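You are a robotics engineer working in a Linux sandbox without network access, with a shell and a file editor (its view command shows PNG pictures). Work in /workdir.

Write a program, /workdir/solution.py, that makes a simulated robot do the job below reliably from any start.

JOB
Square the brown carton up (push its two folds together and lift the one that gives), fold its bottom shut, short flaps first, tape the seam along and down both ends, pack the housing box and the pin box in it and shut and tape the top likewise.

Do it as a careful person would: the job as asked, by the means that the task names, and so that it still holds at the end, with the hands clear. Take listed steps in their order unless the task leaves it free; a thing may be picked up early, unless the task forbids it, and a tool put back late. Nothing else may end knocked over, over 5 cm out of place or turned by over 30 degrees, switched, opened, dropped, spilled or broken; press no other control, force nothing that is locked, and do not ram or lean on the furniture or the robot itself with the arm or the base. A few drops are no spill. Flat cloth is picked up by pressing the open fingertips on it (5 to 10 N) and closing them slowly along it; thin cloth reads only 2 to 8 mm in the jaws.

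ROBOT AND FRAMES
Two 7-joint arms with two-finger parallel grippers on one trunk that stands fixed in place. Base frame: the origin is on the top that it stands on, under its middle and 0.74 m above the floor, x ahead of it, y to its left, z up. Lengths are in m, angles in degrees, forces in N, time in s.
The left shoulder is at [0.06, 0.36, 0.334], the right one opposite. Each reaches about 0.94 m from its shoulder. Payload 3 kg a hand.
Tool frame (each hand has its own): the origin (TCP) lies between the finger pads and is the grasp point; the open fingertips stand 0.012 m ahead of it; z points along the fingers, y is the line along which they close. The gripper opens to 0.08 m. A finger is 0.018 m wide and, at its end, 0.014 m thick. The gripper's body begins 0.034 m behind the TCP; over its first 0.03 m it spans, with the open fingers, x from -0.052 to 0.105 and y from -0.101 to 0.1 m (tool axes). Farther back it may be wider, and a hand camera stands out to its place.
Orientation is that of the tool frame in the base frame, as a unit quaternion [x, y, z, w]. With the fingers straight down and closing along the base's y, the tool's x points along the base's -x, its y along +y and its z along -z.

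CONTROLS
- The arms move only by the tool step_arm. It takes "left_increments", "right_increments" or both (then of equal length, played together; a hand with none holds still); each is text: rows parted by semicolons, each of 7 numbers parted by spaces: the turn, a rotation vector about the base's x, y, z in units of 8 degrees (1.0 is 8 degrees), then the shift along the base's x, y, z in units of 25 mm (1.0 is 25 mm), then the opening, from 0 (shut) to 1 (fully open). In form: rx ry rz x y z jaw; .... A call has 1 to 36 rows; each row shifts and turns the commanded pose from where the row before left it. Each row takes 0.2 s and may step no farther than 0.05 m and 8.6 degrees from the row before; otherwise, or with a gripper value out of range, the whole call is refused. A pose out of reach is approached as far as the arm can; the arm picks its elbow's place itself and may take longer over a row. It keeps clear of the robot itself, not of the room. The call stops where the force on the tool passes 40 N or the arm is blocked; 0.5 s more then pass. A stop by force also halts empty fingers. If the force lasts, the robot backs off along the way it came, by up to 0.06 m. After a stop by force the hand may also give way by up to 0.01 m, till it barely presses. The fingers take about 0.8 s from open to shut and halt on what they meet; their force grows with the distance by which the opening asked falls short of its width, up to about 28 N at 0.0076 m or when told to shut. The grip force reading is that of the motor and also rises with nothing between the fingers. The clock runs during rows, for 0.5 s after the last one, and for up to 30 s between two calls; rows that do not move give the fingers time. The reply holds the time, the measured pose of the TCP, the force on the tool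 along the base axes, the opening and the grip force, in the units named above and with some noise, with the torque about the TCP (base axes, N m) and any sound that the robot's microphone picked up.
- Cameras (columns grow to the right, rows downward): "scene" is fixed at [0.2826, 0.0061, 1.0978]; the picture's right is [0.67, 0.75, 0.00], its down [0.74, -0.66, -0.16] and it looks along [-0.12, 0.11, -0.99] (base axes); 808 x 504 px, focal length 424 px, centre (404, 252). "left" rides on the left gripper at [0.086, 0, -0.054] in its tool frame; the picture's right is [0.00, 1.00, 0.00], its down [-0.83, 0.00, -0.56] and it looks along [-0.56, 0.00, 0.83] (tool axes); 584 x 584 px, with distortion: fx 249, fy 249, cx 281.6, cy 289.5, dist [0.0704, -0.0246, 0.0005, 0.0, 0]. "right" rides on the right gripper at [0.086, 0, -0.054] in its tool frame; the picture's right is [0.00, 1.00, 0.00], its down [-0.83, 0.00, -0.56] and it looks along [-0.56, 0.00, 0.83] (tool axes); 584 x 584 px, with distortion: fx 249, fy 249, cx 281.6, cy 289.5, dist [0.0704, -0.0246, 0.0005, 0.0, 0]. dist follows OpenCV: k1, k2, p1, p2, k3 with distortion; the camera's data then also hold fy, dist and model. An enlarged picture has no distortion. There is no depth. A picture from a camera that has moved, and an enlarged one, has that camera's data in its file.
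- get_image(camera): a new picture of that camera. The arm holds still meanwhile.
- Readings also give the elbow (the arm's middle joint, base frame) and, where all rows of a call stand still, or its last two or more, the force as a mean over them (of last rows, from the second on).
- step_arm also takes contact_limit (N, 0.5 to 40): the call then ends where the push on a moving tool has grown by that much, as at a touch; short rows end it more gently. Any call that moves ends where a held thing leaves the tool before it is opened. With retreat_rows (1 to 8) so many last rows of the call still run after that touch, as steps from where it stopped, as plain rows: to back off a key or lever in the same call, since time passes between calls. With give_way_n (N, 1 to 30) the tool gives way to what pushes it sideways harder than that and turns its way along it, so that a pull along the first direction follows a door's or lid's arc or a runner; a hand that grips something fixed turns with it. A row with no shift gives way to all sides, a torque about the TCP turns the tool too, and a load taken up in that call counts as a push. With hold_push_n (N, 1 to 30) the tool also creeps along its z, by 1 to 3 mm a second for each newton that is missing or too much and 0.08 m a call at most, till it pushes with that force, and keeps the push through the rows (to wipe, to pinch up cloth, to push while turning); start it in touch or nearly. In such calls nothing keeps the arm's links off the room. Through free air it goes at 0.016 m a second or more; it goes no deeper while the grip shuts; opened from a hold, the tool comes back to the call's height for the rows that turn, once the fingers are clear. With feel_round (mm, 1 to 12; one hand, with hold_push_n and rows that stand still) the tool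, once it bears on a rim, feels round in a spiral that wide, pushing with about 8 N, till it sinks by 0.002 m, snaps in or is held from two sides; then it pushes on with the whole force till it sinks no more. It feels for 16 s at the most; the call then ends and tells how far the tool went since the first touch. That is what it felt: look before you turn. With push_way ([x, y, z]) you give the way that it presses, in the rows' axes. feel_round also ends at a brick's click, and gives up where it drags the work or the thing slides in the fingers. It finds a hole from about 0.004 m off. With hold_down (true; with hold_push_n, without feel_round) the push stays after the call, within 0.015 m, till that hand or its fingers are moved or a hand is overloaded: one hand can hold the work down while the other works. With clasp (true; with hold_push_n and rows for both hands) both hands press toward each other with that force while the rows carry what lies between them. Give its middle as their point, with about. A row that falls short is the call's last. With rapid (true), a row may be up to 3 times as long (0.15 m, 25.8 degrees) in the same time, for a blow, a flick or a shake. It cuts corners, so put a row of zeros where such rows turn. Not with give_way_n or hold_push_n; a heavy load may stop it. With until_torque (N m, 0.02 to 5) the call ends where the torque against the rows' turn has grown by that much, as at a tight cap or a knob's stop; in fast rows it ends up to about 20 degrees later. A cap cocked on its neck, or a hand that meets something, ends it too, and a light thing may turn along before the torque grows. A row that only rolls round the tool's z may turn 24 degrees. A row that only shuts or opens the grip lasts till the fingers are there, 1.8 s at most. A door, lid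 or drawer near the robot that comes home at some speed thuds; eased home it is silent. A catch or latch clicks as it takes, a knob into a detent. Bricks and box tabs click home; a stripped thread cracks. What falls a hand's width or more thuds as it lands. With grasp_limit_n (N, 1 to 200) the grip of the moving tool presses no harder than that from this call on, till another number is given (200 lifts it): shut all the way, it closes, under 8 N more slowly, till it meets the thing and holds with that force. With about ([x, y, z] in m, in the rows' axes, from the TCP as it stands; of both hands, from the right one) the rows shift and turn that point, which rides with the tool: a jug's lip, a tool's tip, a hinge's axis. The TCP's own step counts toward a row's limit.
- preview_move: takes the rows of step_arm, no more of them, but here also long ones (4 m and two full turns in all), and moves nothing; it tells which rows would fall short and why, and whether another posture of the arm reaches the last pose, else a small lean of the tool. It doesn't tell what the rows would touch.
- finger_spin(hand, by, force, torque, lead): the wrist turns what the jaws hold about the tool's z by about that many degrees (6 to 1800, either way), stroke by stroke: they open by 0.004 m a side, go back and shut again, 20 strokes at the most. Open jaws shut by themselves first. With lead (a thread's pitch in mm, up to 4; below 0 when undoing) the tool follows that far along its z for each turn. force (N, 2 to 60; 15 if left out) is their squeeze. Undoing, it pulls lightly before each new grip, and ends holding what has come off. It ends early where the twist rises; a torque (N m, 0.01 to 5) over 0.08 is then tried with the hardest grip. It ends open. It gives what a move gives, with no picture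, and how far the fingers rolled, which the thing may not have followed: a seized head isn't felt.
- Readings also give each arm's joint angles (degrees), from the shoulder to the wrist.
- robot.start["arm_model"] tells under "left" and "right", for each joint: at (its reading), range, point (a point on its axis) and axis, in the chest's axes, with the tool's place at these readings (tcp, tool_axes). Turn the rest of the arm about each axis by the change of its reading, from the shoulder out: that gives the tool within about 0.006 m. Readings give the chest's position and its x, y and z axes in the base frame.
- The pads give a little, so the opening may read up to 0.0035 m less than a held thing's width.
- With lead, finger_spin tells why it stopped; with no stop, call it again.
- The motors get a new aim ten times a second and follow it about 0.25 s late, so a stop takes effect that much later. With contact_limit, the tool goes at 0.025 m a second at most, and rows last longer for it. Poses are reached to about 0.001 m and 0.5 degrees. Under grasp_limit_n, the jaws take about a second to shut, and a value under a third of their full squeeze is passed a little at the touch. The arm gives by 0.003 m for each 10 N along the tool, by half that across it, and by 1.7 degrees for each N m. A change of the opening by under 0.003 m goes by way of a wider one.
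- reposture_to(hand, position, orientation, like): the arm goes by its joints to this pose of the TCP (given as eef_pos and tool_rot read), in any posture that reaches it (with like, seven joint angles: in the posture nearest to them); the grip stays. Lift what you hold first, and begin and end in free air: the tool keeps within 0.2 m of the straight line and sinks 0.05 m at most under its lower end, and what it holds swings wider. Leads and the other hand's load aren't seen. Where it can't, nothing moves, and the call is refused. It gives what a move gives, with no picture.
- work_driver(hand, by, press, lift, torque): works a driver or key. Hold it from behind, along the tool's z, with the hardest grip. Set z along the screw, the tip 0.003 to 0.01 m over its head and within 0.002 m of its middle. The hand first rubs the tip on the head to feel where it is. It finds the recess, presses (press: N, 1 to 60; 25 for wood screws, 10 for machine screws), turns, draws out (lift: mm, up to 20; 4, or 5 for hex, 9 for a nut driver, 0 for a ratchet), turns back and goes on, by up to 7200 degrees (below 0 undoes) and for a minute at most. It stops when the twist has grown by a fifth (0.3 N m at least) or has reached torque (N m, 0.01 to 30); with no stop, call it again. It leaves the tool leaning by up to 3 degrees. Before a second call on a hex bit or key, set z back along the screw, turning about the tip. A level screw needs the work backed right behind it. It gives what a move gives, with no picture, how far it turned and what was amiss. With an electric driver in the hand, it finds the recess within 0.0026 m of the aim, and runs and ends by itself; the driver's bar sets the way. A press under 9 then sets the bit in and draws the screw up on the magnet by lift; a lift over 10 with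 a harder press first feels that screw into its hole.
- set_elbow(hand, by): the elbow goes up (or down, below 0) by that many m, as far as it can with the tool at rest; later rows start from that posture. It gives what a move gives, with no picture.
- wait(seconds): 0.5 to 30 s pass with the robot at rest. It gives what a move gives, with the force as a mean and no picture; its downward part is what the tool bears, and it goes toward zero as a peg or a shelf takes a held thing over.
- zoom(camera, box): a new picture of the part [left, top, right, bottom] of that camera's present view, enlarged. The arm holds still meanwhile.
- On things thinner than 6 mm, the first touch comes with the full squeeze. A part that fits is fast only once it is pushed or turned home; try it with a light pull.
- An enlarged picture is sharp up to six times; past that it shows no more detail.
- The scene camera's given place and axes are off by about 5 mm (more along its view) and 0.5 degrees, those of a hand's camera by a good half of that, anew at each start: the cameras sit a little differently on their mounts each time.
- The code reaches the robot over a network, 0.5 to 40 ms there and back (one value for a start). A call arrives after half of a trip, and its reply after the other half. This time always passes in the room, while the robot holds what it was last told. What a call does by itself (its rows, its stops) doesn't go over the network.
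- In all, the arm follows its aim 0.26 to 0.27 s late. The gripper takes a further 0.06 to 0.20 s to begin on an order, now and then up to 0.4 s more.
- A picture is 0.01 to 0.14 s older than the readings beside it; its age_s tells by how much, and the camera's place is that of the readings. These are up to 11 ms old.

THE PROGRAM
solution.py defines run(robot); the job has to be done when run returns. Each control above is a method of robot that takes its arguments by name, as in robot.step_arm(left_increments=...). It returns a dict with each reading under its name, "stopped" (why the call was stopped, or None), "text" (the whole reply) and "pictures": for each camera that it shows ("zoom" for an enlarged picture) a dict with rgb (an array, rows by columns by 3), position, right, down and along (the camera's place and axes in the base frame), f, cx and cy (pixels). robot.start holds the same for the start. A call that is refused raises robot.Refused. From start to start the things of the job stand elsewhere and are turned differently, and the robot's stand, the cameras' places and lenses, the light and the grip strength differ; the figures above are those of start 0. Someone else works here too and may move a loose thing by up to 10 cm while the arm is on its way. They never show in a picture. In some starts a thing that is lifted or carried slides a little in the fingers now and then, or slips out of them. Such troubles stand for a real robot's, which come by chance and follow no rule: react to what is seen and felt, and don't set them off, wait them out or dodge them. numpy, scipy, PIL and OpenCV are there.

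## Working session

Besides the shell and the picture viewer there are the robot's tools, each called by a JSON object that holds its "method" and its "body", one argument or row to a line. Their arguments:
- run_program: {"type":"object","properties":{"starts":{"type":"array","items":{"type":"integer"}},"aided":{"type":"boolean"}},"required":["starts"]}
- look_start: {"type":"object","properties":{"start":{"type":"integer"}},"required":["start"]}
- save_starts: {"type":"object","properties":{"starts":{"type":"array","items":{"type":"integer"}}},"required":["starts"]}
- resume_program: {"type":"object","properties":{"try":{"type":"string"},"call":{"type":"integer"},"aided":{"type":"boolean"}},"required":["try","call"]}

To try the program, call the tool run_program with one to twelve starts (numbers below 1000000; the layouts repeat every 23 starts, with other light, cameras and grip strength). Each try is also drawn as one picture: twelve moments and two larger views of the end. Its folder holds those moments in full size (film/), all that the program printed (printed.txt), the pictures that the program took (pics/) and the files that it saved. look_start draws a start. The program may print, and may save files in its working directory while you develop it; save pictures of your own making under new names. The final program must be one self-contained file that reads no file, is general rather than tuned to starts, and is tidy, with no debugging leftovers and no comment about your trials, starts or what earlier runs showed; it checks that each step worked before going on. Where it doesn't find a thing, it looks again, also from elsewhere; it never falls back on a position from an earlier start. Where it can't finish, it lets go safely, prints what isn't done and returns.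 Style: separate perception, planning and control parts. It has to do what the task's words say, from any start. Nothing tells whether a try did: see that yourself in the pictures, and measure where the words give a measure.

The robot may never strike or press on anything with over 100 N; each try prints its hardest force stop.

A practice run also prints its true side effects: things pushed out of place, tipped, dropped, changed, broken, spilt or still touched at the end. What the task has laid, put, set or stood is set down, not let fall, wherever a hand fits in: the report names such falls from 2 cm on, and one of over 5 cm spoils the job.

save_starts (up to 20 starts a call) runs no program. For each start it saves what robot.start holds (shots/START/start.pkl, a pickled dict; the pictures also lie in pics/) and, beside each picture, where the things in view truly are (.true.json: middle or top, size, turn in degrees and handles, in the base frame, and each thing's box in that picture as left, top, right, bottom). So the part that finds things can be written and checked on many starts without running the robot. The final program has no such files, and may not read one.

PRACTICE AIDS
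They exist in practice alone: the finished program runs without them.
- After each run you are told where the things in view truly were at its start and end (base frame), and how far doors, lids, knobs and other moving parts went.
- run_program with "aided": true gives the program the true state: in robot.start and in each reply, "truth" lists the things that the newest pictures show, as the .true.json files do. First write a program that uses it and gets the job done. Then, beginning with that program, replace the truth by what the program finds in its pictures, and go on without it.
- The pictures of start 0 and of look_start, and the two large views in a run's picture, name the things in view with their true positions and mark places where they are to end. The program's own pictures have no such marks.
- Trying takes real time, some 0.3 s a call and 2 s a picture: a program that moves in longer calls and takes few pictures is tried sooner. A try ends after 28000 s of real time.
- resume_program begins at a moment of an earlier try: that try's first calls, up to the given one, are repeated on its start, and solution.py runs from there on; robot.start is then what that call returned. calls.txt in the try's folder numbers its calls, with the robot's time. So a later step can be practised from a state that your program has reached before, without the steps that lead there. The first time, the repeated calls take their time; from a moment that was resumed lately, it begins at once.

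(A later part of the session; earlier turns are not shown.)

View /workdir/view/a.png

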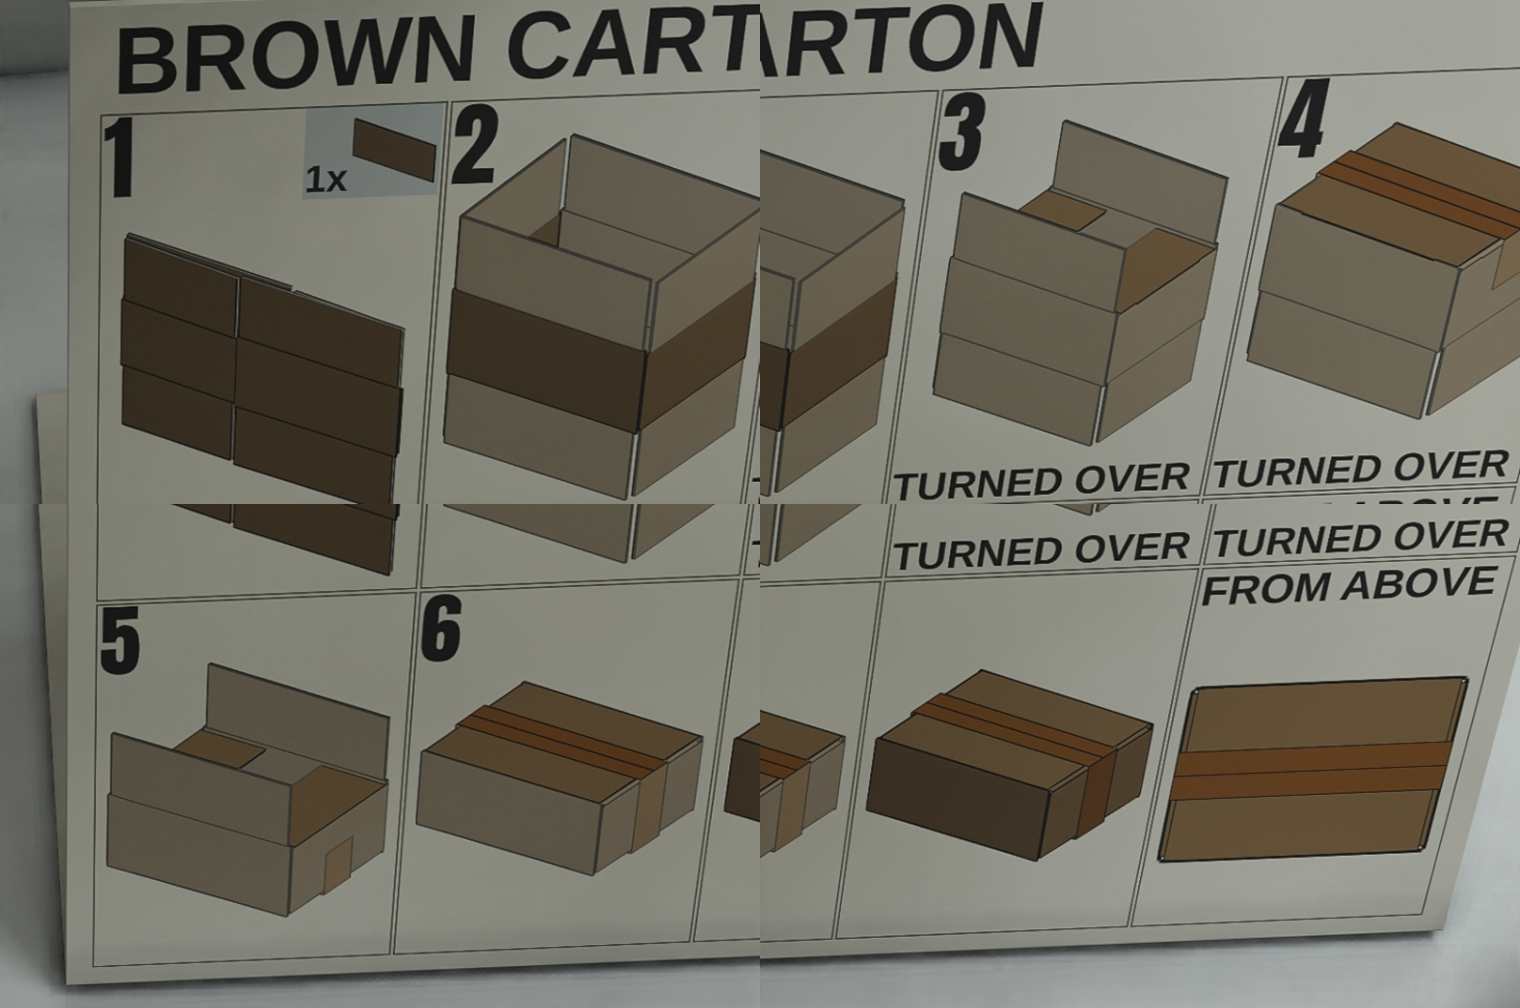

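View /workdir/runs/003_start13/film.png

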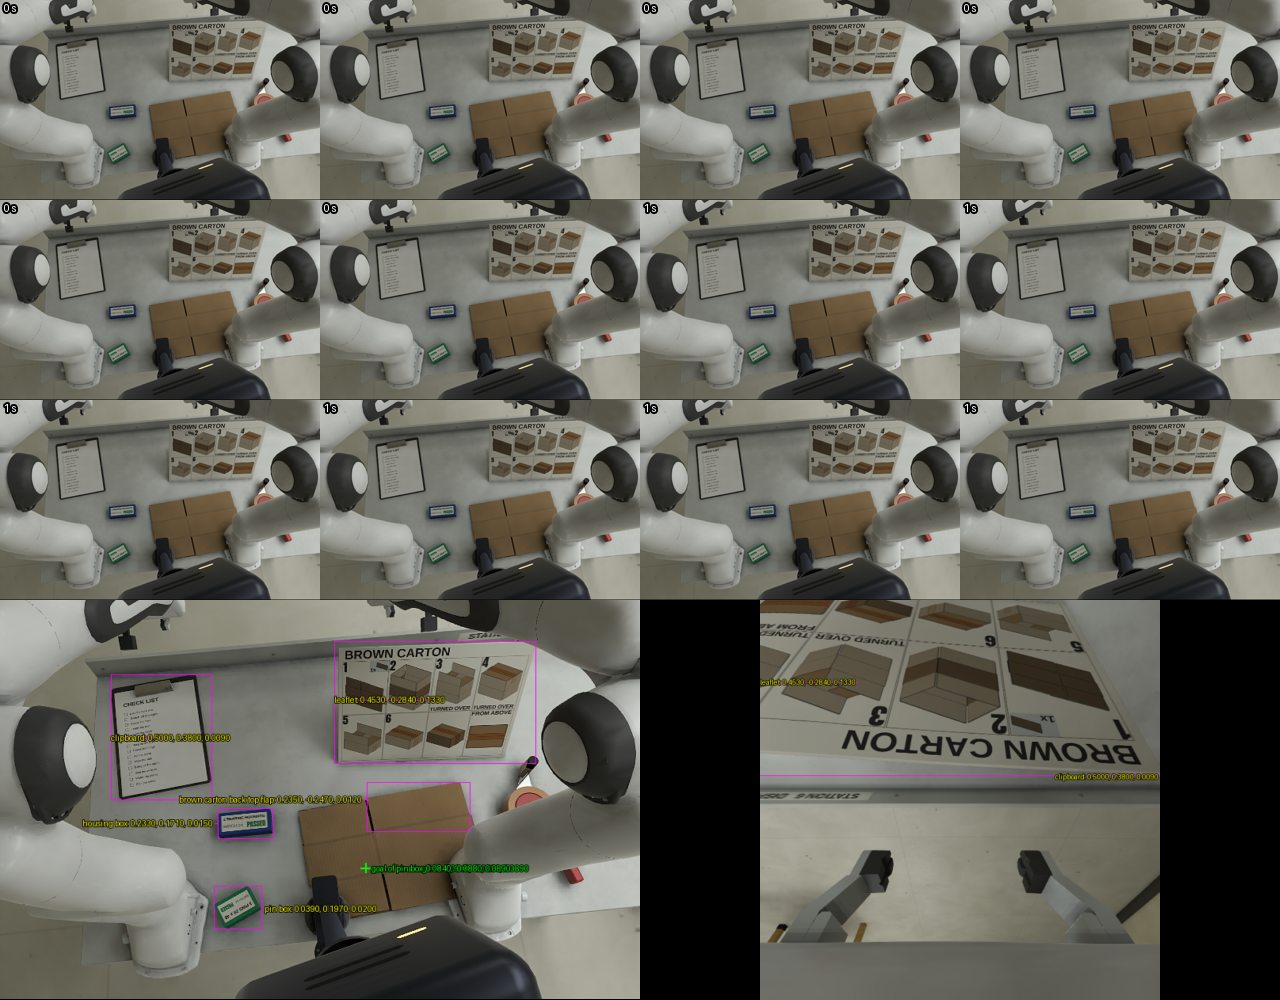

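```bash
cd /workdir
cat > dev/lib.py <<'EOF'
import numpy as np, cv2, json, pickle
from scipy.spatial.transform import Rotation as Rot
np.set_printoptions(precision=4, suppress=True, linewidth=160)
A = lambda *v: np.array(v, float)
def unit(v): v=np.asarray(v,float); return v/np.linalg.norm(v)
def rot(axis, deg): return Rot.from_rotvec(unit(axis)*np.radians(deg)).as_matrix()
X,Y,Z=np.eye(3)
DOWN=np.diag([-1.,1,-1])
def down(yaw): return rot(Z,yaw)@DOWN
def frame(z, x):
    z=unit(z); x=np.asarray(x,float); x=unit(x-z*(x@z)); return np.column_stack([x,np.cross(z,x),z])
def rv(R): return Rot.from_matrix(R).as_rotvec()
def skew(a): return np.array([[0,-a[2],a[1]],[a[2],0,-a[0]],[-a[1],a[0],0]])
class Kin:
    def __init__(s, m, chest=(0,0,0.334)):
        s.at=np.array(m['at']); s.rng=np.array(m['range']); s.p=np.array(m['point'])+chest
        s.a=np.array([unit(a) for a in m['axis']]); s.tcp=np.array(m['tcp'])+chest
        s.R=Rot.from_matrix(np.array(m['tool_axes']).T).as_matrix()
        s.K=[skew(a) for a in s.a]; s.K2=[k@k for k in s.K]
    def fk(s,q,full=False):
        R=np.eye(3); t=np.zeros(3); P=np.empty((7,3)); Ax=np.empty((7,3)); d=np.radians(np.asarray(q)-s.at)
        for i in range(7):
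            P[i]=R@s.p[i]+t; Ax[i]=R@s.a[i]
            Ri=np.eye(3)+np.sin(d[i])*s.K[i]+(1-np.cos(d[i]))*s.K2[i]
            R=R@Ri; t=P[i]-R@s.p[i]
        p=R@s.tcp+t
        return (p,R@s.R,P,Ax) if full else (p,R@s.R)
    def ik(s,p,R,q0,margin=3,it=60,centre=0.0):
        q=np.array(q0,float); lo,hi=s.rng[:,0]+margin,s.rng[:,1]-margin
        for k in range(it):
            pc,Rc,P,Ax=s.fk(q,True)
            e=np.r_[p-pc,0.3*rv(R@Rc.T)]
            n=np.linalg.norm(e)
            if n<2e-4 and (centre==0 or k>it//2): return q
            if n>0.1: e*=0.1/n
            J=np.vstack([np.cross(Ax,pc-P).T,0.3*Ax.T])
            free=np.ones(7)
            for _ in range(2):
                Jf=J*free
                Ji=Jf.T@np.linalg.inv(Jf@Jf.T+1e-4*np.eye(6))
                dq=Ji@e
                if centre and k<=it//2:
                    u=(q-(lo+hi)/2)/((hi-lo)/2)
                    dq+=(np.eye(7)-Ji@Jf)@(-centre*u**5*free)
                bad=((q<=lo)&(dq<0))|((q>=hi)&(dq>0))
                if not bad.any(): break
                free[bad]=0
            q=np.clip(q+np.degrees(dq),lo,hi)
        return None
    def margin(s,q): return np.min(np.minimum(q-s.rng[:,0],s.rng[:,1]-q))
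    def solve(s,p,R,q0=None,n=12,seed=0):
        rg=np.random.default_rng(seed); out=[]
        for k in range(n):
            q=q0 if (k==0 and q0 is not None) else np.r_[rg.uniform(-150,150),rg.uniform(-60,60),rg.uniform(-60,60),rg.uniform(80,160),rg.uniform(-90,90),rg.uniform(10,120),rg.uniform(-180,100)]
            q=s.ik(p,R,q,centre=0.3)
            if q is not None: out.append(q)
        return out
def model():
    d=pickle.load(open('/workdir/shots/0/start.pkl','rb'))
    return {h:Kin(d['arm_model'][h]) for h in ('left','right')}
class Bot:
    def __init__(s,robot):
        s.r=robot; s.s=dict(robot.start); s.k=model(); s.n=0
        s.jaw={h:min(1,s.s[h+'_opening']/0.08) if s.s[h+'_grasp_force']<3 else 0 for h in ('left','right')}
    def up(s,r):
        s.s.update(r); s.n+=1; return r
    def p(s,h): return np.array(s.s[h+'_eef_pos'])
    def R(s,h): return Rot.from_quat(s.s[h+'_tool_rot']).as_matrix()
    def q(s,h): return np.array(s.s[h+'_joint angles'])
    def F(s,h): return np.array(s.s[h+'_contact_force'])
    def show(s,h,tag=''):
        print(f"[{s.n}] {tag} {h[0]} p",s.p(h),'F',s.F(h),'T',s.s[h+'_wrist_torque'],'o',s.s[h+'_opening'],s.s[h+'_grasp_force'],'q',np.round(s.q(h)).astype(int).tolist(),s.s.get('stopped') or '', [l for l in s.s['text'].split('\n') if not any(l.startswith(k) for k in ('time_s','left','right','chest'))] or '')
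    def truth(s,*keys):
        for t in s.s.get('truth',[]):
            if not keys or any(k in t['name'] for k in keys):
                print('   ',t['name'].replace('brown carton','C'),{k:v for k,v in t.items() if k in('centre','top','yaw','tilt','now')})
    def rows(s,h,poses,v=0.03,w=7.):
        """poses: list of (p,R,jaw); returns list per segment of row counts and a sampler"""
    def go(s,left=None,right=None,v=0.03,w=6.,settle=1,**kw):
        """left/right: list of waypoints (p,R[,jaw]) ; played together"""
        W={h:x for h,x in (('left',left),('right',right)) if x is not None}
        for h in W:
            if isinstance(W[h],tuple): W[h]=[W[h]]
        cur={h:(s.p(h),s.R(h),s.jaw[h]) for h in W}; rows={h:[] for h in W}
        for i in range(max(len(x) for x in W.values())):
            nx={}
            for h in W:
                t=W[h][i] if i<len(W[h]) else cur[h]
                nx[h]=(cur[h][0] if t[0] is None else np.asarray(t[0],float),cur[h][1] if t[1] is None else t[1],t[2] if len(t)>2 and t[2] is not None else cur[h][2])
            n=max(1,*[int(np.ceil(max(np.linalg.norm(nx[h][0]-cur[h][0])/v,np.degrees(np.linalg.norm(rv(nx[h][1]@cur[h][1].T)))/w)-1e-6)) for h in W])
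            for h in W:
                r=np.r_[np.degrees(rv(nx[h][1]@cur[h][1].T))/8/n,(nx[h][0]-cur[h][0])/0.025/n,nx[h][2]]
                rows[h]+=[r]*n
            cur=nx
        for h in W:
            rows[h]+=[np.r_[np.zeros(6),cur[h][2]]]*settle; s.jaw[h]=cur[h][2]
        N=len(next(iter(rows.values())))
        for a in range(0,N,36):
            r=s.up(s.r.step_arm(**{h+'_increments':'; '.join(' '.join(f'{x:.5f}' for x in row) for row in rows[h][a:a+36]) for h in W},**kw))
            if r['stopped']: break
        return r
    def mv(s,h,p=None,R=None,jaw=None,**kw): return s.go(**{h:[(p,R,jaw)]},**kw)
    def rel(s,h,d,jaw=None,**kw): return s.mv(h,s.p(h)+d,None,jaw,**kw)
    def post(s,h,p,R,like=None):
        kw={} if like is None else dict(like=[float(x) for x in like])
        return s.up(s.r.reposture_to(hand=h,position=[float(x) for x in p],orientation=Rot.from_matrix(R).as_quat().tolist(),**kw))
    def img(s,c):
        r=s.r.get_image(camera=c); s.n+=1
        if 'truth' in r: s.s['truth']=r['truth']
        return r['pictures'][c]
    def zoom(s,c,box):
        r=s.r.zoom(camera=c,box=[int(x) for x in box]); s.n+=1
        if 'truth' in r: s.s['truth']=r['truth']
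        return r['pictures']['zoom']
    def wait(s,t): return s.up(s.r.wait(seconds=t))
CAM=A(0.086,0,-0.054); CAMZ=unit([-0.56,0,0.83])
def look_pose(eye,target,xdir):
    """tool pose whose camera sits at eye and looks at target, with tool x roughly along xdir"""
    Rc=frame(np.asarray(target)-eye,xdir); R=Rc@frame(CAMZ,X).T
    return np.asarray(eye)-R@CAM,R
def project(c,P):
    P=np.atleast_2d(P)-np.asarray(c['position']); z=P@c['along']; x=P@c['right']/z; y=P@c['down']/z
    if 'dist' in c:
        k1,k2,p1,p2,k3=c['dist']; r2=x*x+y*y; g=1+k1*r2+k2*r2**2+k3*r2**3
        x,y=x*g+2*p1*x*y+p2*(r2+2*x*x),y*g+p1*(r2+2*y*y)+2*p2*x*y
    return np.c_[c['cx']+c['f']*x,c['cy']+c.get('fy',c['f'])*y]
def rays(c,uv):
    uv=np.atleast_2d(np.asarray(uv,float)); K=np.array([[c['f'],0,c['cx']],[0,c.get('fy',c['f']),c['cy']],[0,0,1]])
    n=cv2.undistortPoints(uv[:,None],K,np.asarray(c.get('dist',np.zeros(5)),float))[:,0]
    return n[:,:1]*np.asarray(c['right'])+n[:,1:]*np.asarray(c['down'])+np.asarray(c['along'])
def on_z(c,uv,z):
    d=rays(c,uv); o=np.asarray(c['position']); return o+d*((z-o[2])/d[:,2])[:,None]
def load(path):
    c=json.load(open(path[:-4]+'.json')); c={k:np.array(v) if isinstance(v,list) else v for k,v in c.items()}
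    c['rgb']=cv2.imread(path)[:,:,::-1].copy(); return c
def ortho(c,x0,x1,y0,y1,z,res=0.001):
    """top view: up=+x, left=+y"""
    xs=np.arange(x1,x0,-res); ys=np.arange(y1,y0,-res); Xg,Yg=np.meshgrid(xs,ys,indexing='ij')
    uv=project(c,np.c_[Xg.ravel(),Yg.ravel(),np.full(Xg.size,z)]).reshape(*Xg.shape,2).astype(np.float32)
    return cv2.remap(c['rgb'],uv[...,0],uv[...,1],cv2.INTER_LINEAR)
EOF
cat > dev/sheet.py <<'EOF'
"""sheet.py run [first [last]] [-c cols] [-h height] : contact sheet of a run's pictures -> view/a.png"""
import sys,glob,cv2,numpy as np,os
a=sys.argv[1:]; cols=3; H=420
if '-c' in a: i=a.index('-c'); cols=int(a[i+1]); del a[i:i+2]
if '-h' in a: i=a.index('-h'); H=int(a[i+1]); del a[i:i+2]
runs=sorted(glob.glob('/workdir/runs/*'),key=lambda s:int(os.path.basename(s).split('_')[0]))
run=runs[-1] if (not a or a[0]=='.') else [r for r in runs if int(os.path.basename(r).split('_')[0])==int(a[0])][0]
fs=sorted(glob.glob(run+'/pics/*.png')); num=lambda f:int(os.path.basename(f).split('_')[0])
if len(a)>1 and ',' in a[1]: fs=[f for f in fs if num(f) in [int(x) for x in a[1].split(',') if x]]
else: fs=[f for f in fs if (int(a[1]) if len(a)>1 else 1)<=num(f)<=(int(a[2]) if len(a)>2 else 9999)]
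ims=[]
for f in fs:
    im=cv2.imread(f); im=cv2.resize(im,(int(im.shape[1]*H/im.shape[0]),H),interpolation=cv2.INTER_AREA)
    g=np.percentile(im,98); im=np.clip(im*(235/max(g,120)),0,255).astype(np.uint8)
    cv2.putText(im,os.path.basename(f)[:-4],(4,16),0,0.5,(0,255,255),1); ims.append(im)
rows=[np.hstack(ims[i:i+cols]) for i in range(0,len(ims),cols)]; W=max(r.shape[1] for r in rows)
cv2.imwrite('/workdir/view/a.png',np.vstack([np.pad(r,((0,0),(0,W-r.shape[1]),(0,0))) for r in rows])); print(run,len(fs))
EOF
cat > solution.py <<'EOF'
import sys; sys.path.insert(0,'/workdir/dev')
from lib import *
def run(robot):
    b=Bot(robot)
    b.show('left'); print(b.k['left'].fk(b.q('left'))[0])
    b.mv('right',A(0.45,-0.3,0.4),down(0)); b.show('right')
    b.mv('left',A(0.35,0.68,0.3),down(45)); b.show('left'); print(b.k['left'].fk(b.q('left'))[0])
    b.img('left'); b.truth()
    tg=A(0.08,0.62,0.03)
    for eye,xd in [(A(0.12,0.66,0.27),-Y),(A(0.08,0.85,0.15),-Y-Z),(A(-0.1,0.72,0.15),A(1,-0.5,-1))]:
        p,R=look_pose(eye,tg,xd)
        try:
            b.mv('left',p,R); b.show('left'); print(p)
        except robot.Refused as e: print(e)
        b.img('left'); b.zoom('left',[120,120,450,450])
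    b.truth()
    b.img('scene')
EOF
```

```text
(no output)
```

{"method": "run_program", "body": {
  "starts": [0],
  "aided": true
}}

```text
start 0: the program ran to its end; ended at 16 s after 13 calls; force stops 0; side effects: none; picture: runs/004_start0/film.png
truly, at the start (base frame, m): housing box middle [0.196, -0.172, 0.015], turned -57.0 degrees; brown carton inside top [0.16, 0.165, 0.089], turned 90.0 degrees; pin box middle [0.043, -0.122, 0.02], turned -80.0 degrees; brown carton back bottom flap middle [0.209, 0.335, 0.012], turned to 0.0 degrees (shut 90.0, open 0.0)
truly, at the end (base frame, m): housing box middle [0.196, -0.172, 0.015], turned -57.0 degrees; brown carton inside top [0.16, 0.165, 0.089], turned 90.0 degrees; pin box middle [0.043, -0.122, 0.02], turned -80.0 degrees; red tape gun middle [0.086, 0.586, 0.029], turned -170.0 degrees; brown carton right wall middle [0.115, 0.37, 0.005], turned to 2.0 degrees (shut 90.0, open 0.0); brown carton right bottom flap middle [0.205, 0.37, 0.005], turned to -0.0 degrees (shut 90.0, open 0.0); brown carton back wall middle [0.115, 0.335, 0.012], turned to 178.0 degrees (shut 90.0, open 0.0); brown carton back top flap middle [0.021, 0.335, 0.012], turned to 0.0 degrees (shut 90.0, open 0.0); brown carton back bottom flap middle [0.209, 0.335, 0.012], turned to 0.0 degrees (shut 90.0, open 0.0)
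truly, parts that move: brown carton back bottom flap turns from 90 (shut) to 0 (open) degrees: 0 at the start, 0 to 0 on the way, 0 at the end; brown carton back wall turns from 90 (shut) to 0 (open) degrees: 178 at the start, 178 to 178 on the way, 178 at the end; brown carton back top flap turns from 90 (shut) to 0 (open) degrees: 0 at the start, 0 to 0 on the way, 0 at the end; brown carton right wall turns from 90 (shut) to 0 (open) degrees: 2 at the start, 2 to 2 on the way, 2 at the end; brown carton right top flap turns from 90 (shut) to 0 (open) degrees: -0 at the start, -0 to -0 on the way, -0 at the end; brown carton right bottom flap turns from 90 (shut) to 0 (open) degrees: -0 at the start, -0 to -0 on the way, -0 at the end
[0]  l p [0.4681 0.473  0.3409] F [ 0.2 -0.7  0. ] T [-0.01, -0.03, -0.01] o 0.08 0.0 q [-15, -22, 0, 140, 0, 62, -15]  
[0.4684 0.4727 0.3409]
[1]  r p [ 0.4496 -0.3013  0.3983] F [-0.8  0.   0. ] T [0.0, -0.03, 0.01] o 0.0799 0.2 q [18, -30, -8, 138, -4, 72, 12]  
[2]  l p [0.3504 0.6824 0.3007] F [-0.3 -0.6  1.2] T [0.01, 0.0, 0.0] o 0.08 0.1 q [-34, -18, -14, 142, -5, 55, 1]  
[0.3505 0.6823 0.3005]
    housing box {'centre': [0.196, -0.172, 0.015], 'yaw': -57.0, 'tilt': 0}
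    C inside {'top': [0.16, 0.165, 0.089], 'yaw': 90.0}
    pin box {'centre': [0.043, -0.122, 0.02], 'yaw': -80.0, 'tilt': 0}
    red tape gun {'centre': [0.086, 0.586, 0.029], 'yaw': -170.0, 'tilt': 0}
[4]  l p [0.1019 0.6854 0.1735] F [ 0.  -0.2 -0.3] T [0.02, 0.0, 0.02] o 0.08 0.0 q [-50, 6, -32, 138, 1, 81, 10]  
[0.1038 0.6855 0.173 ]
[7]  l p [0.0825 0.7439 0.145 ] F [ 0.6 -0.8 -0.1] T [0.0, 0.01, -0.02] o 0.08 0.1 q [-6, 99, -95, 130, 71, 120, 119]  
[0.08   0.7487 0.1435]
[10]  l p [0.0796 0.7422 0.1452] F [-0.8 -0.1  0.2] T [0.0, -0.01, -0.01] o 0.08 0.0 q [-6, 98, -95, 131, 71, 120, 119]  
[-0.0152  0.6654  0.1383]
    housing box {'centre': [0.196, -0.172, 0.015], 'yaw': -57.0, 'tilt': 0}
    C inside {'top': [0.16, 0.165, 0.089], 'yaw': 90.0}
    pin box {'centre': [0.043, -0.122, 0.02], 'yaw': -80.0, 'tilt': 0}
    red tape gun {'centre': [0.086, 0.586, 0.029], 'yaw': -170.0, 'tilt': 0}
    C right wall {'centre': [0.115, 0.37, 0.005], 'now': 2.0}
    C right bottom flap {'centre': [0.205, 0.37, 0.005], 'now': -0.0}
    C back wall {'centre': [0.115, 0.335, 0.012], 'now': 178.0}
    C back top flap {'centre': [0.021, 0.335, 0.012], 'now': 0.0}
    C back bottom flap {'centre': [0.209, 0.335, 0.012], 'now': 0.0}
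```

```bash
cd /workdir && python3 dev/sheet.py . 1 6 -h 520
```

```text
/workdir/runs/004_start0 2
```

View /workdir/view/a.png

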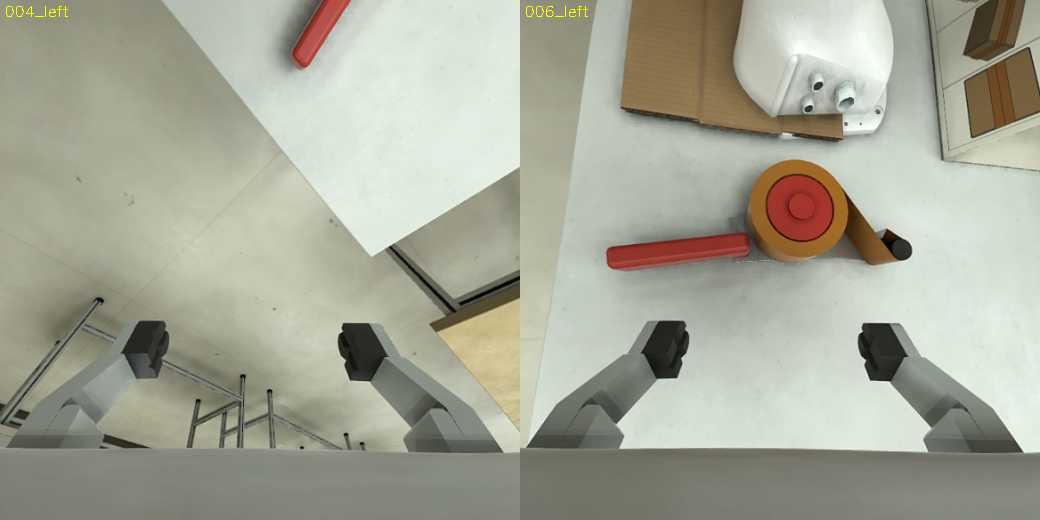

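```bash
cd /workdir && python3 dev/sheet.py . 7,10 -h 760
```

```text
/workdir/runs/004_start0 2
```

View /workdir/view/a.png

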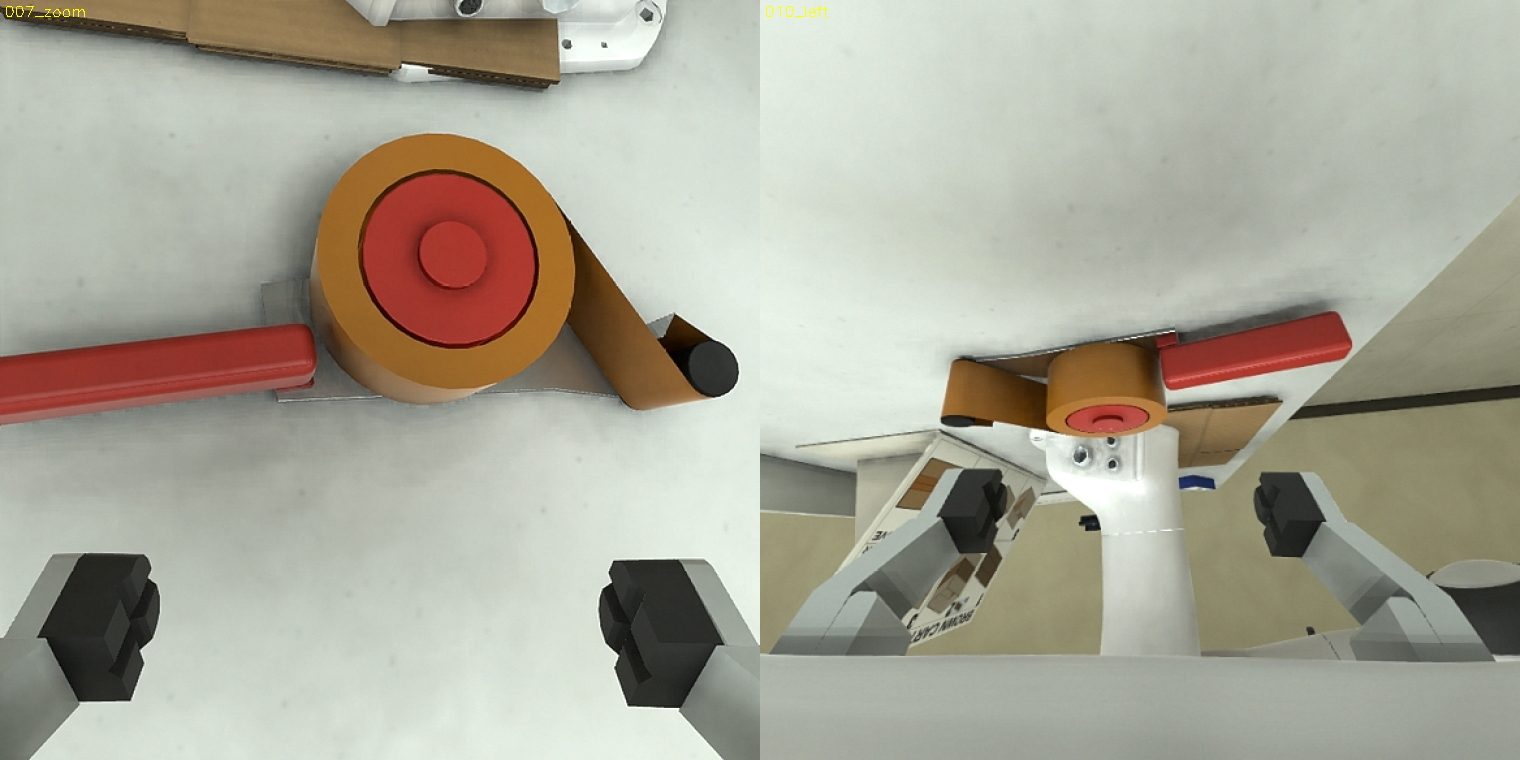

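```bash
cd /workdir && cat >> dev/lib.py <<'EOF'
def zoom_at(b,cam,c,P,size):
    uv=project(c,P)[0]; h=c['f']*size/2/((np.asarray(P)-c['position'])@c['along'])
    H,W=c['rgb'].shape[:2]; h=max(h,30)
    return b.zoom(cam,[max(0,uv[0]-h),max(0,uv[1]-h),min(W,uv[0]+h),min(H,uv[1]+h)])
def best_q(b,h,p,R):
    k=b.k[h]; q0=b.q(h); qs=k.solve(p,R,q0)
    if not qs: return None
    return min(qs,key=lambda q:np.abs(q-q0).max()+0.2*np.abs(q-q0).sum()-3*min(k.margin(q),20))
def jump(b,h,p,R):
    q=best_q(b,h,p,R); print('like',None if q is None else q.round())
    try: b.post(h,p,R,q); b.show(h)
    except b.r.Refused as e: print('refused',e)
EOF
cat > solution.py <<'EOF'
import sys; sys.path.insert(0,'/workdir/dev')
from lib import *
def run(robot):
    b=Bot(robot)
    b.mv('right',A(0.45,-0.3,0.4),down(0))
    b.mv('left',A(0.35,0.68,0.3),down(45))
    b.mv('left',A(0.2,0.72,0.25),down(90))
    tg=A(-0.045,0.60,0.03)
    for eye,xd in [(A(0.08,0.60,0.35),-Y),(A(-0.045,0.60,0.2),-Y),(A(-0.045,0.60,0.2),X),(A(-0.13,0.55,0.2),A(0,-1,0)),(A(-0.13,0.65,0.2),A(1,0,0))]:
        p,R=look_pose(eye,tg if eye[2]<0.3 else A(0.08,0.6,0),xd)
        jump(b,'left',p,R)
        c=b.img('left'); zoom_at(b,'left',c,tg if eye[2]<0.3 else A(0.08,0.6,0.03),0.11 if eye[2]<0.3 else 0.36)
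    b.truth('gun')
    jump(b,'left',A(0.2,0.72,0.3),down(90))
    jump(b,'left',A(0.5,0.1,0.35),down(0))
    for eye,xd in [(A(0.5,-0.2,0.4),Z),(A(0.5,-0.1,0.2),Z)]:
        p,R=look_pose(eye,A(0.48,0.1,0.42),-xd)
        jump(b,'right',p,R); b.img('right')
    jump(b,'left',A(0.5,0.1,0.35),down(-90));b.img('right')
    p,R=look_pose(A(0.5,-0.2,0.4),A(0.48,0.1,0.42),-Z)
    jump(b,'right',p,R); b.img('right')
EOF
```

```text
(no output)
```

{"method": "run_program", "body": {
  "starts": [0]
}}

```text
start 0: the program ran to its end; ended at 33 s after 28 calls; force stops 0; side effects: none; picture: runs/005_start0/film.png
truly, at the start (base frame, m): housing box middle [0.196, -0.172, 0.015], turned -57.0 degrees; brown carton inside top [0.16, 0.165, 0.089], turned 90.0 degrees; pin box middle [0.043, -0.122, 0.02], turned -80.0 degrees; brown carton back bottom flap middle [0.209, 0.335, 0.012], turned to 0.0 degrees (shut 90.0, open 0.0)
truly, at the end (base frame, m): housing box middle [0.196, -0.172, 0.015], turned -57.0 degrees; brown carton inside top [0.16, 0.165, 0.089], turned 90.0 degrees; pin box middle [0.043, -0.122, 0.02], turned -80.0 degrees
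truly, parts that move: brown carton back bottom flap turns from 90 (shut) to 0 (open) degrees: 0 at the start, 0 to 0 on the way, 0 at the end; brown carton back wall turns from 90 (shut) to 0 (open) degrees: 178 at the start, 178 to 178 on the way, 178 at the end; brown carton back top flap turns from 90 (shut) to 0 (open) degrees: 0 at the start, 0 to 0 on the way, 0 at the end; brown carton right wall turns from 90 (shut) to 0 (open) degrees: 2 at the start, 2 to 2 on the way, 2 at the end; brown carton right top flap turns from 90 (shut) to 0 (open) degrees: -0 at the start, -0 to -0 on the way, -0 at the end; brown carton right bottom flap turns from 90 (shut) to 0 (open) degrees: -0 at the start, -0 to -0 on the way, -0 at the end
like [-54. -22. -32. 148.  -7.  85.  12.]
[4]  l p [0.0798 0.6412 0.2572] F [ 0.1 -0.2  0.2] T [0.05, -0.03, -0.02] o 0.08 0.0 q [-54, -22, -33, 148, -7, 85, 12]  
like [-57.   6. -48. 152.  -5.  57. -12.]
[7]  l p [-0.0457  0.6412  0.107 ] F [0.2 0.3 0.7] T [-0.01, -0.02, 0.0] o 0.08 0.0 q [-59, 6, -46, 152, -5, 57, -12]  
like [-73.  -5. -61. 162.  27.  48.  24.]
[10]  l p [-0.086   0.5997  0.1074] F [ 0.2  0.6 -0.6] T [-0.02, 0.0, 0.01] o 0.08 0.0 q [-73, -5, -61, 162, 27, 48, 24]  
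like [-66.  -2. -61. 153.   8.  59. -46.]
[13]  l p [-0.0949  0.6132  0.1288] F [-1.1  0.9 -0.7] T [0.01, 0.0, -0.04] o 0.08 0.0 q [-65, -2, -61, 153, 8, 59, -46]  
like [-80.  43. -60. 131.  48. 102.   9.]
[16]  l p [-0.1265  0.6215  0.1027] F [-0.3  0.2  0.6] T [-0.01, -0.02, 0.01] o 0.08 0.1 q [-80, 43, -60, 132, 48, 102, 9]  
like [-80. -27.  11. 150.   6.  56.  16.]
[19]  l p [0.2006 0.72   0.3004] F [ 0.2 -0.9  0.1] T [-0.03, -0.02, 0.0] o 0.08 0.1 q [-78, -26, 9, 150, 5, 56, 18]  
like [-40. -18.  65. 123.  18.  65.  17.]
[20]  l p [0.4999 0.0998 0.35  ] F [-0.2  0.3  0.2] T [-0.02, -0.01, -0.01] o 0.08 0.1 q [-38, -17, 64, 124, 17, 65, 18]  
like [  20.  -17.   -7.  132.   63.   69. -107.]
[21]  r p [ 0.4944 -0.1101  0.4474] F [0.7 0.  0.1] T [-0.01, -0.03, 0.01] o 0.0799 0.0 q [22, -17, -8, 132, 63, 69, -107]  
like [  21.   15.  -12.  136.  102.  103. -150.]
[23]  r p [ 0.4971 -0.0678  0.2964] F [0.8 0.1 0. ] T [0.0, -0.01, -0.02] o 0.0799 0.1 q [21, 15, -12, 136, 102, 102, -150]  
like [-23. -11.  51. 124.  10.  64. -67.]
[25]  l p [0.5    0.0999 0.35  ] F [-0.7 -0.4  0.2] T [-0.03, 0.0, 0.01] o 0.08 0.1 q [-22, -11, 50, 124, 10, 64, -67]  
like [  20.  -17.   -7.  132.   63.   69. -107.]
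[27]  r p [ 0.4937 -0.1112  0.4478] F [ 0.  -0.4 -0.3] T [-0.03, -0.01, 0.01] o 0.0799 0.1 q [22, -17, -9, 132, 63, 68, -107]
```

```bash
cd /workdir && python3 dev/sheet.py . 6,9,12,15,18,28 -h 520
```

```text
/workdir/runs/005_start0 1
```

View /workdir/view/a.png

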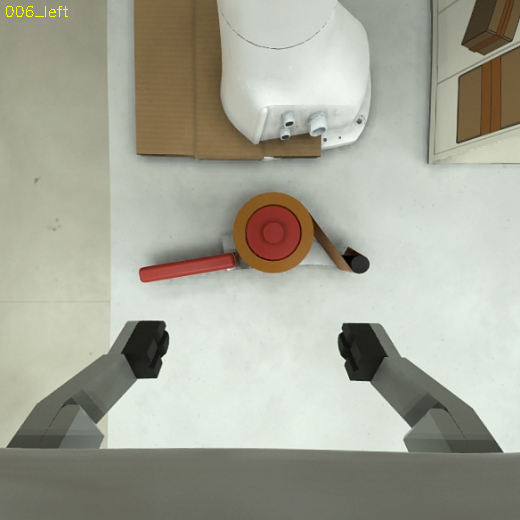

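```bash
cd /workdir && ls runs/005_start0/pics/*.png | xargs -n1 basename | tr '\n' ' '; python3 - <<'EOF'
s=open('dev/sheet.py').read()
s=s.replace("runs=sorted(","pat=''\nif '-n' in a: i=a.index('-n'); pat=a[i+1]; del a[i:i+2]\nruns=sorted(").replace("ims=[]","fs=[f for f in fs if pat in os.path.basename(f)]\nims=[]")
open('dev/sheet.py','w').write(s)
EOF
python3 dev/sheet.py . -n zoom -h 520
```

```text
000_left.png 000_right.png 000_scene.png 006_left.png 007_zoom.png 010_left.png 011_zoom.png 013_left.png 014_zoom.png 016_left.png 017_zoom.png 020_left.png 021_zoom.png 026_right.png 029_right.png 031_right.png 033_right.png /workdir/runs/005_start0 5
```

View /workdir/view/a.png

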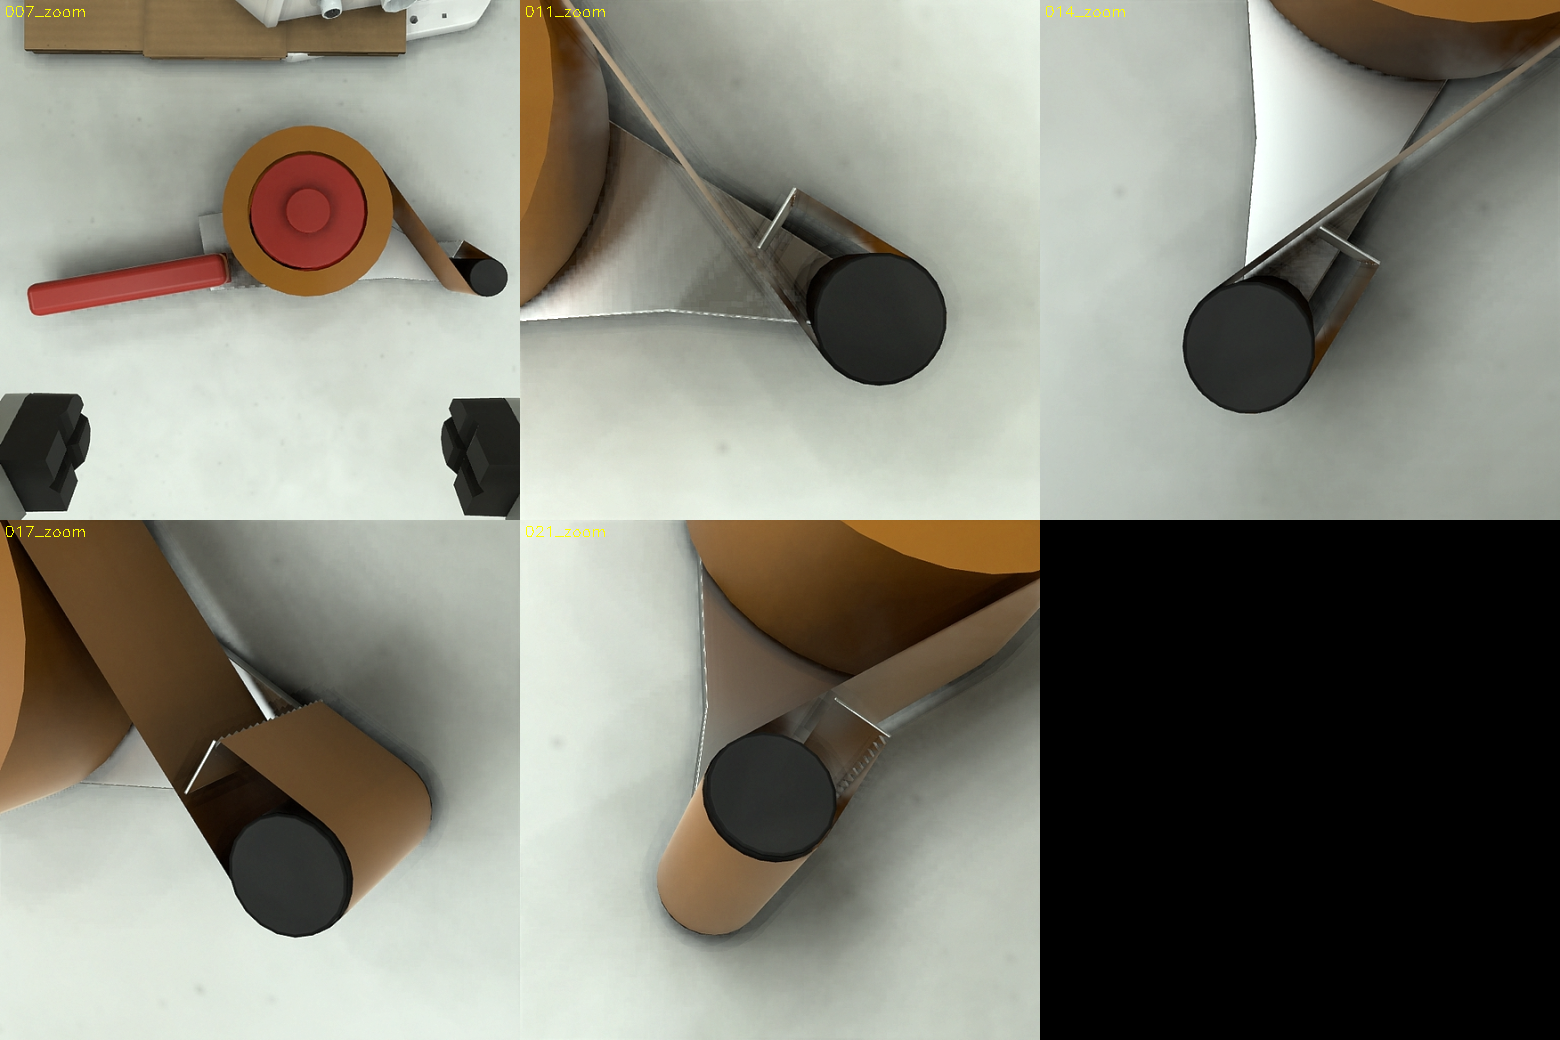

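```bash
cd /workdir && python3 dev/sheet.py . 26,29,31,33 -h 584 -c 2; python3 - <<'EOF'
import sys; sys.path.insert(0,'dev')
from lib import *
c=load('runs/005_start0/pics/007_zoom.png'); k=584/520
def m(c,name,uv,z,off=(0,0)):
    p=on_z(c,(np.array(uv)-off)*k,z)[0]
    q=rot(Z,170)@(p-A(0.086,0.586,0)); print(name,p,'gun frame',q); return q
m(c,'roll c',(307,211),0.056);m(c,'roll left',(222,211),0.054);m(c,'roll right',(393,211),0.054)
m(c,'hub l',(251,211),0.054);m(c,'hub r',(366,211),0.054)
m(c,'roller',(488,277),0.054);m(c,'blade',(461,240),0.054)
m(c,'handle end a',(28,286),0.04);m(c,'handle end b',(34,315),0.04);m(c,'handle top a',(226,254),0.04);m(c,'handle top b',(231,284),0.04)
c=load('runs/005_start0/pics/011_zoom.png')
for n,uv in [('roller l',(816,318)),('roller r',(946,318)),('blade tip',(795,189)),('blade root',(760,248))]: m(c,n,uv,0.054,(520,0))
c=load('runs/005_start0/pics/014_zoom.png')
for n,uv in [('roller l',(1183,347)),('roller r',(1314,347)),('blade tip',(1380,263)),('blade root',(1320,227))]: m(c,n,uv,0.054,(1040,0))
def tri(obs):
    Am=np.zeros((3,3));bb=np.zeros(3)
    for f,uv,off in obs:
        c=load(f'runs/005_start0/pics/{f}_zoom.png'); d=unit(rays(c,(np.array(uv)-off)*k)[0]); P=np.eye(3)-np.outer(d,d); Am+=P; bb+=P@c['position']
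    p=np.linalg.solve(Am,bb); print(p,rot(Z,170)@(p-A(0.086,0.586,0)))
tri([('011',(881,318),(520,0)),('014',(1248,347),(1040,0)),('017',(291,873),(0,520)),('021',(769,795),(520,520)),('007',(488,277),(0,0))])
tri([('011',(795,189),(520,0)),('014',(1380,263),(1040,0)),('017',(216,741),(0,520)),('021',(890,737),(520,520))])
EOF
```

```text
/workdir/runs/005_start0 4
roll c [0.0513 0.5686 0.056 ] gun frame [0.0372 0.0111 0.056 ]
roll left [0.1046 0.5683 0.054 ] gun frame [-0.0152  0.0207  0.054 ]
roll right [-0.0029  0.5685  0.054 ] gun frame [0.0906 0.0018 0.054 ]
hub l [0.0863 0.5683 0.054 ] gun frame [0.0027 0.0175 0.054 ]
hub r [0.014  0.5685 0.054 ] gun frame [0.0739 0.0048 0.054 ]
roller [-0.0627  0.6101  0.054 ] gun frame [ 0.1422 -0.0496  0.054 ]
blade [-0.0457  0.5868  0.054 ] gun frame [ 0.1295 -0.0237  0.054 ]
handle end a [0.2337 0.616  0.04  ] gun frame [-0.1507 -0.0039  0.04  ]
handle end b [0.2299 0.6351 0.04  ] gun frame [-0.1502 -0.0234  0.04  ]
handle top a [0.1031 0.5951 0.04  ] gun frame [-0.0185 -0.006   0.04  ]
handle top b [0.0999 0.6149 0.04  ] gun frame [-0.0187 -0.0261  0.04  ]
roller l [-0.0511  0.6101  0.054 ] gun frame [ 0.1308 -0.0476  0.054 ]
roller r [-0.0746  0.6101  0.054 ] gun frame [ 0.154  -0.0516  0.054 ]
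blade tip [-0.0473  0.5868  0.054 ] gun frame [ 0.1311 -0.024   0.054 ]
blade root [-0.041   0.5975  0.054 ] gun frame [ 0.1231 -0.0334  0.054 ]
roller l [-0.0602  0.6213  0.054 ] gun frame [ 0.1379 -0.0601  0.054 ]
roller r [-0.0601  0.5975  0.054 ] gun frame [ 0.1419 -0.0367  0.054 ]
blade tip [-0.0449  0.5856  0.054 ] gun frame [ 0.1289 -0.0224  0.054 ]
blade root [-0.0384  0.5965  0.054 ] gun frame [ 0.1207 -0.032   0.054 ]
[-0.0617  0.6097  0.0548] [ 0.1413 -0.049   0.0548]
[-0.0462  0.5861  0.0544] [ 0.1301 -0.0231  0.0544]
```

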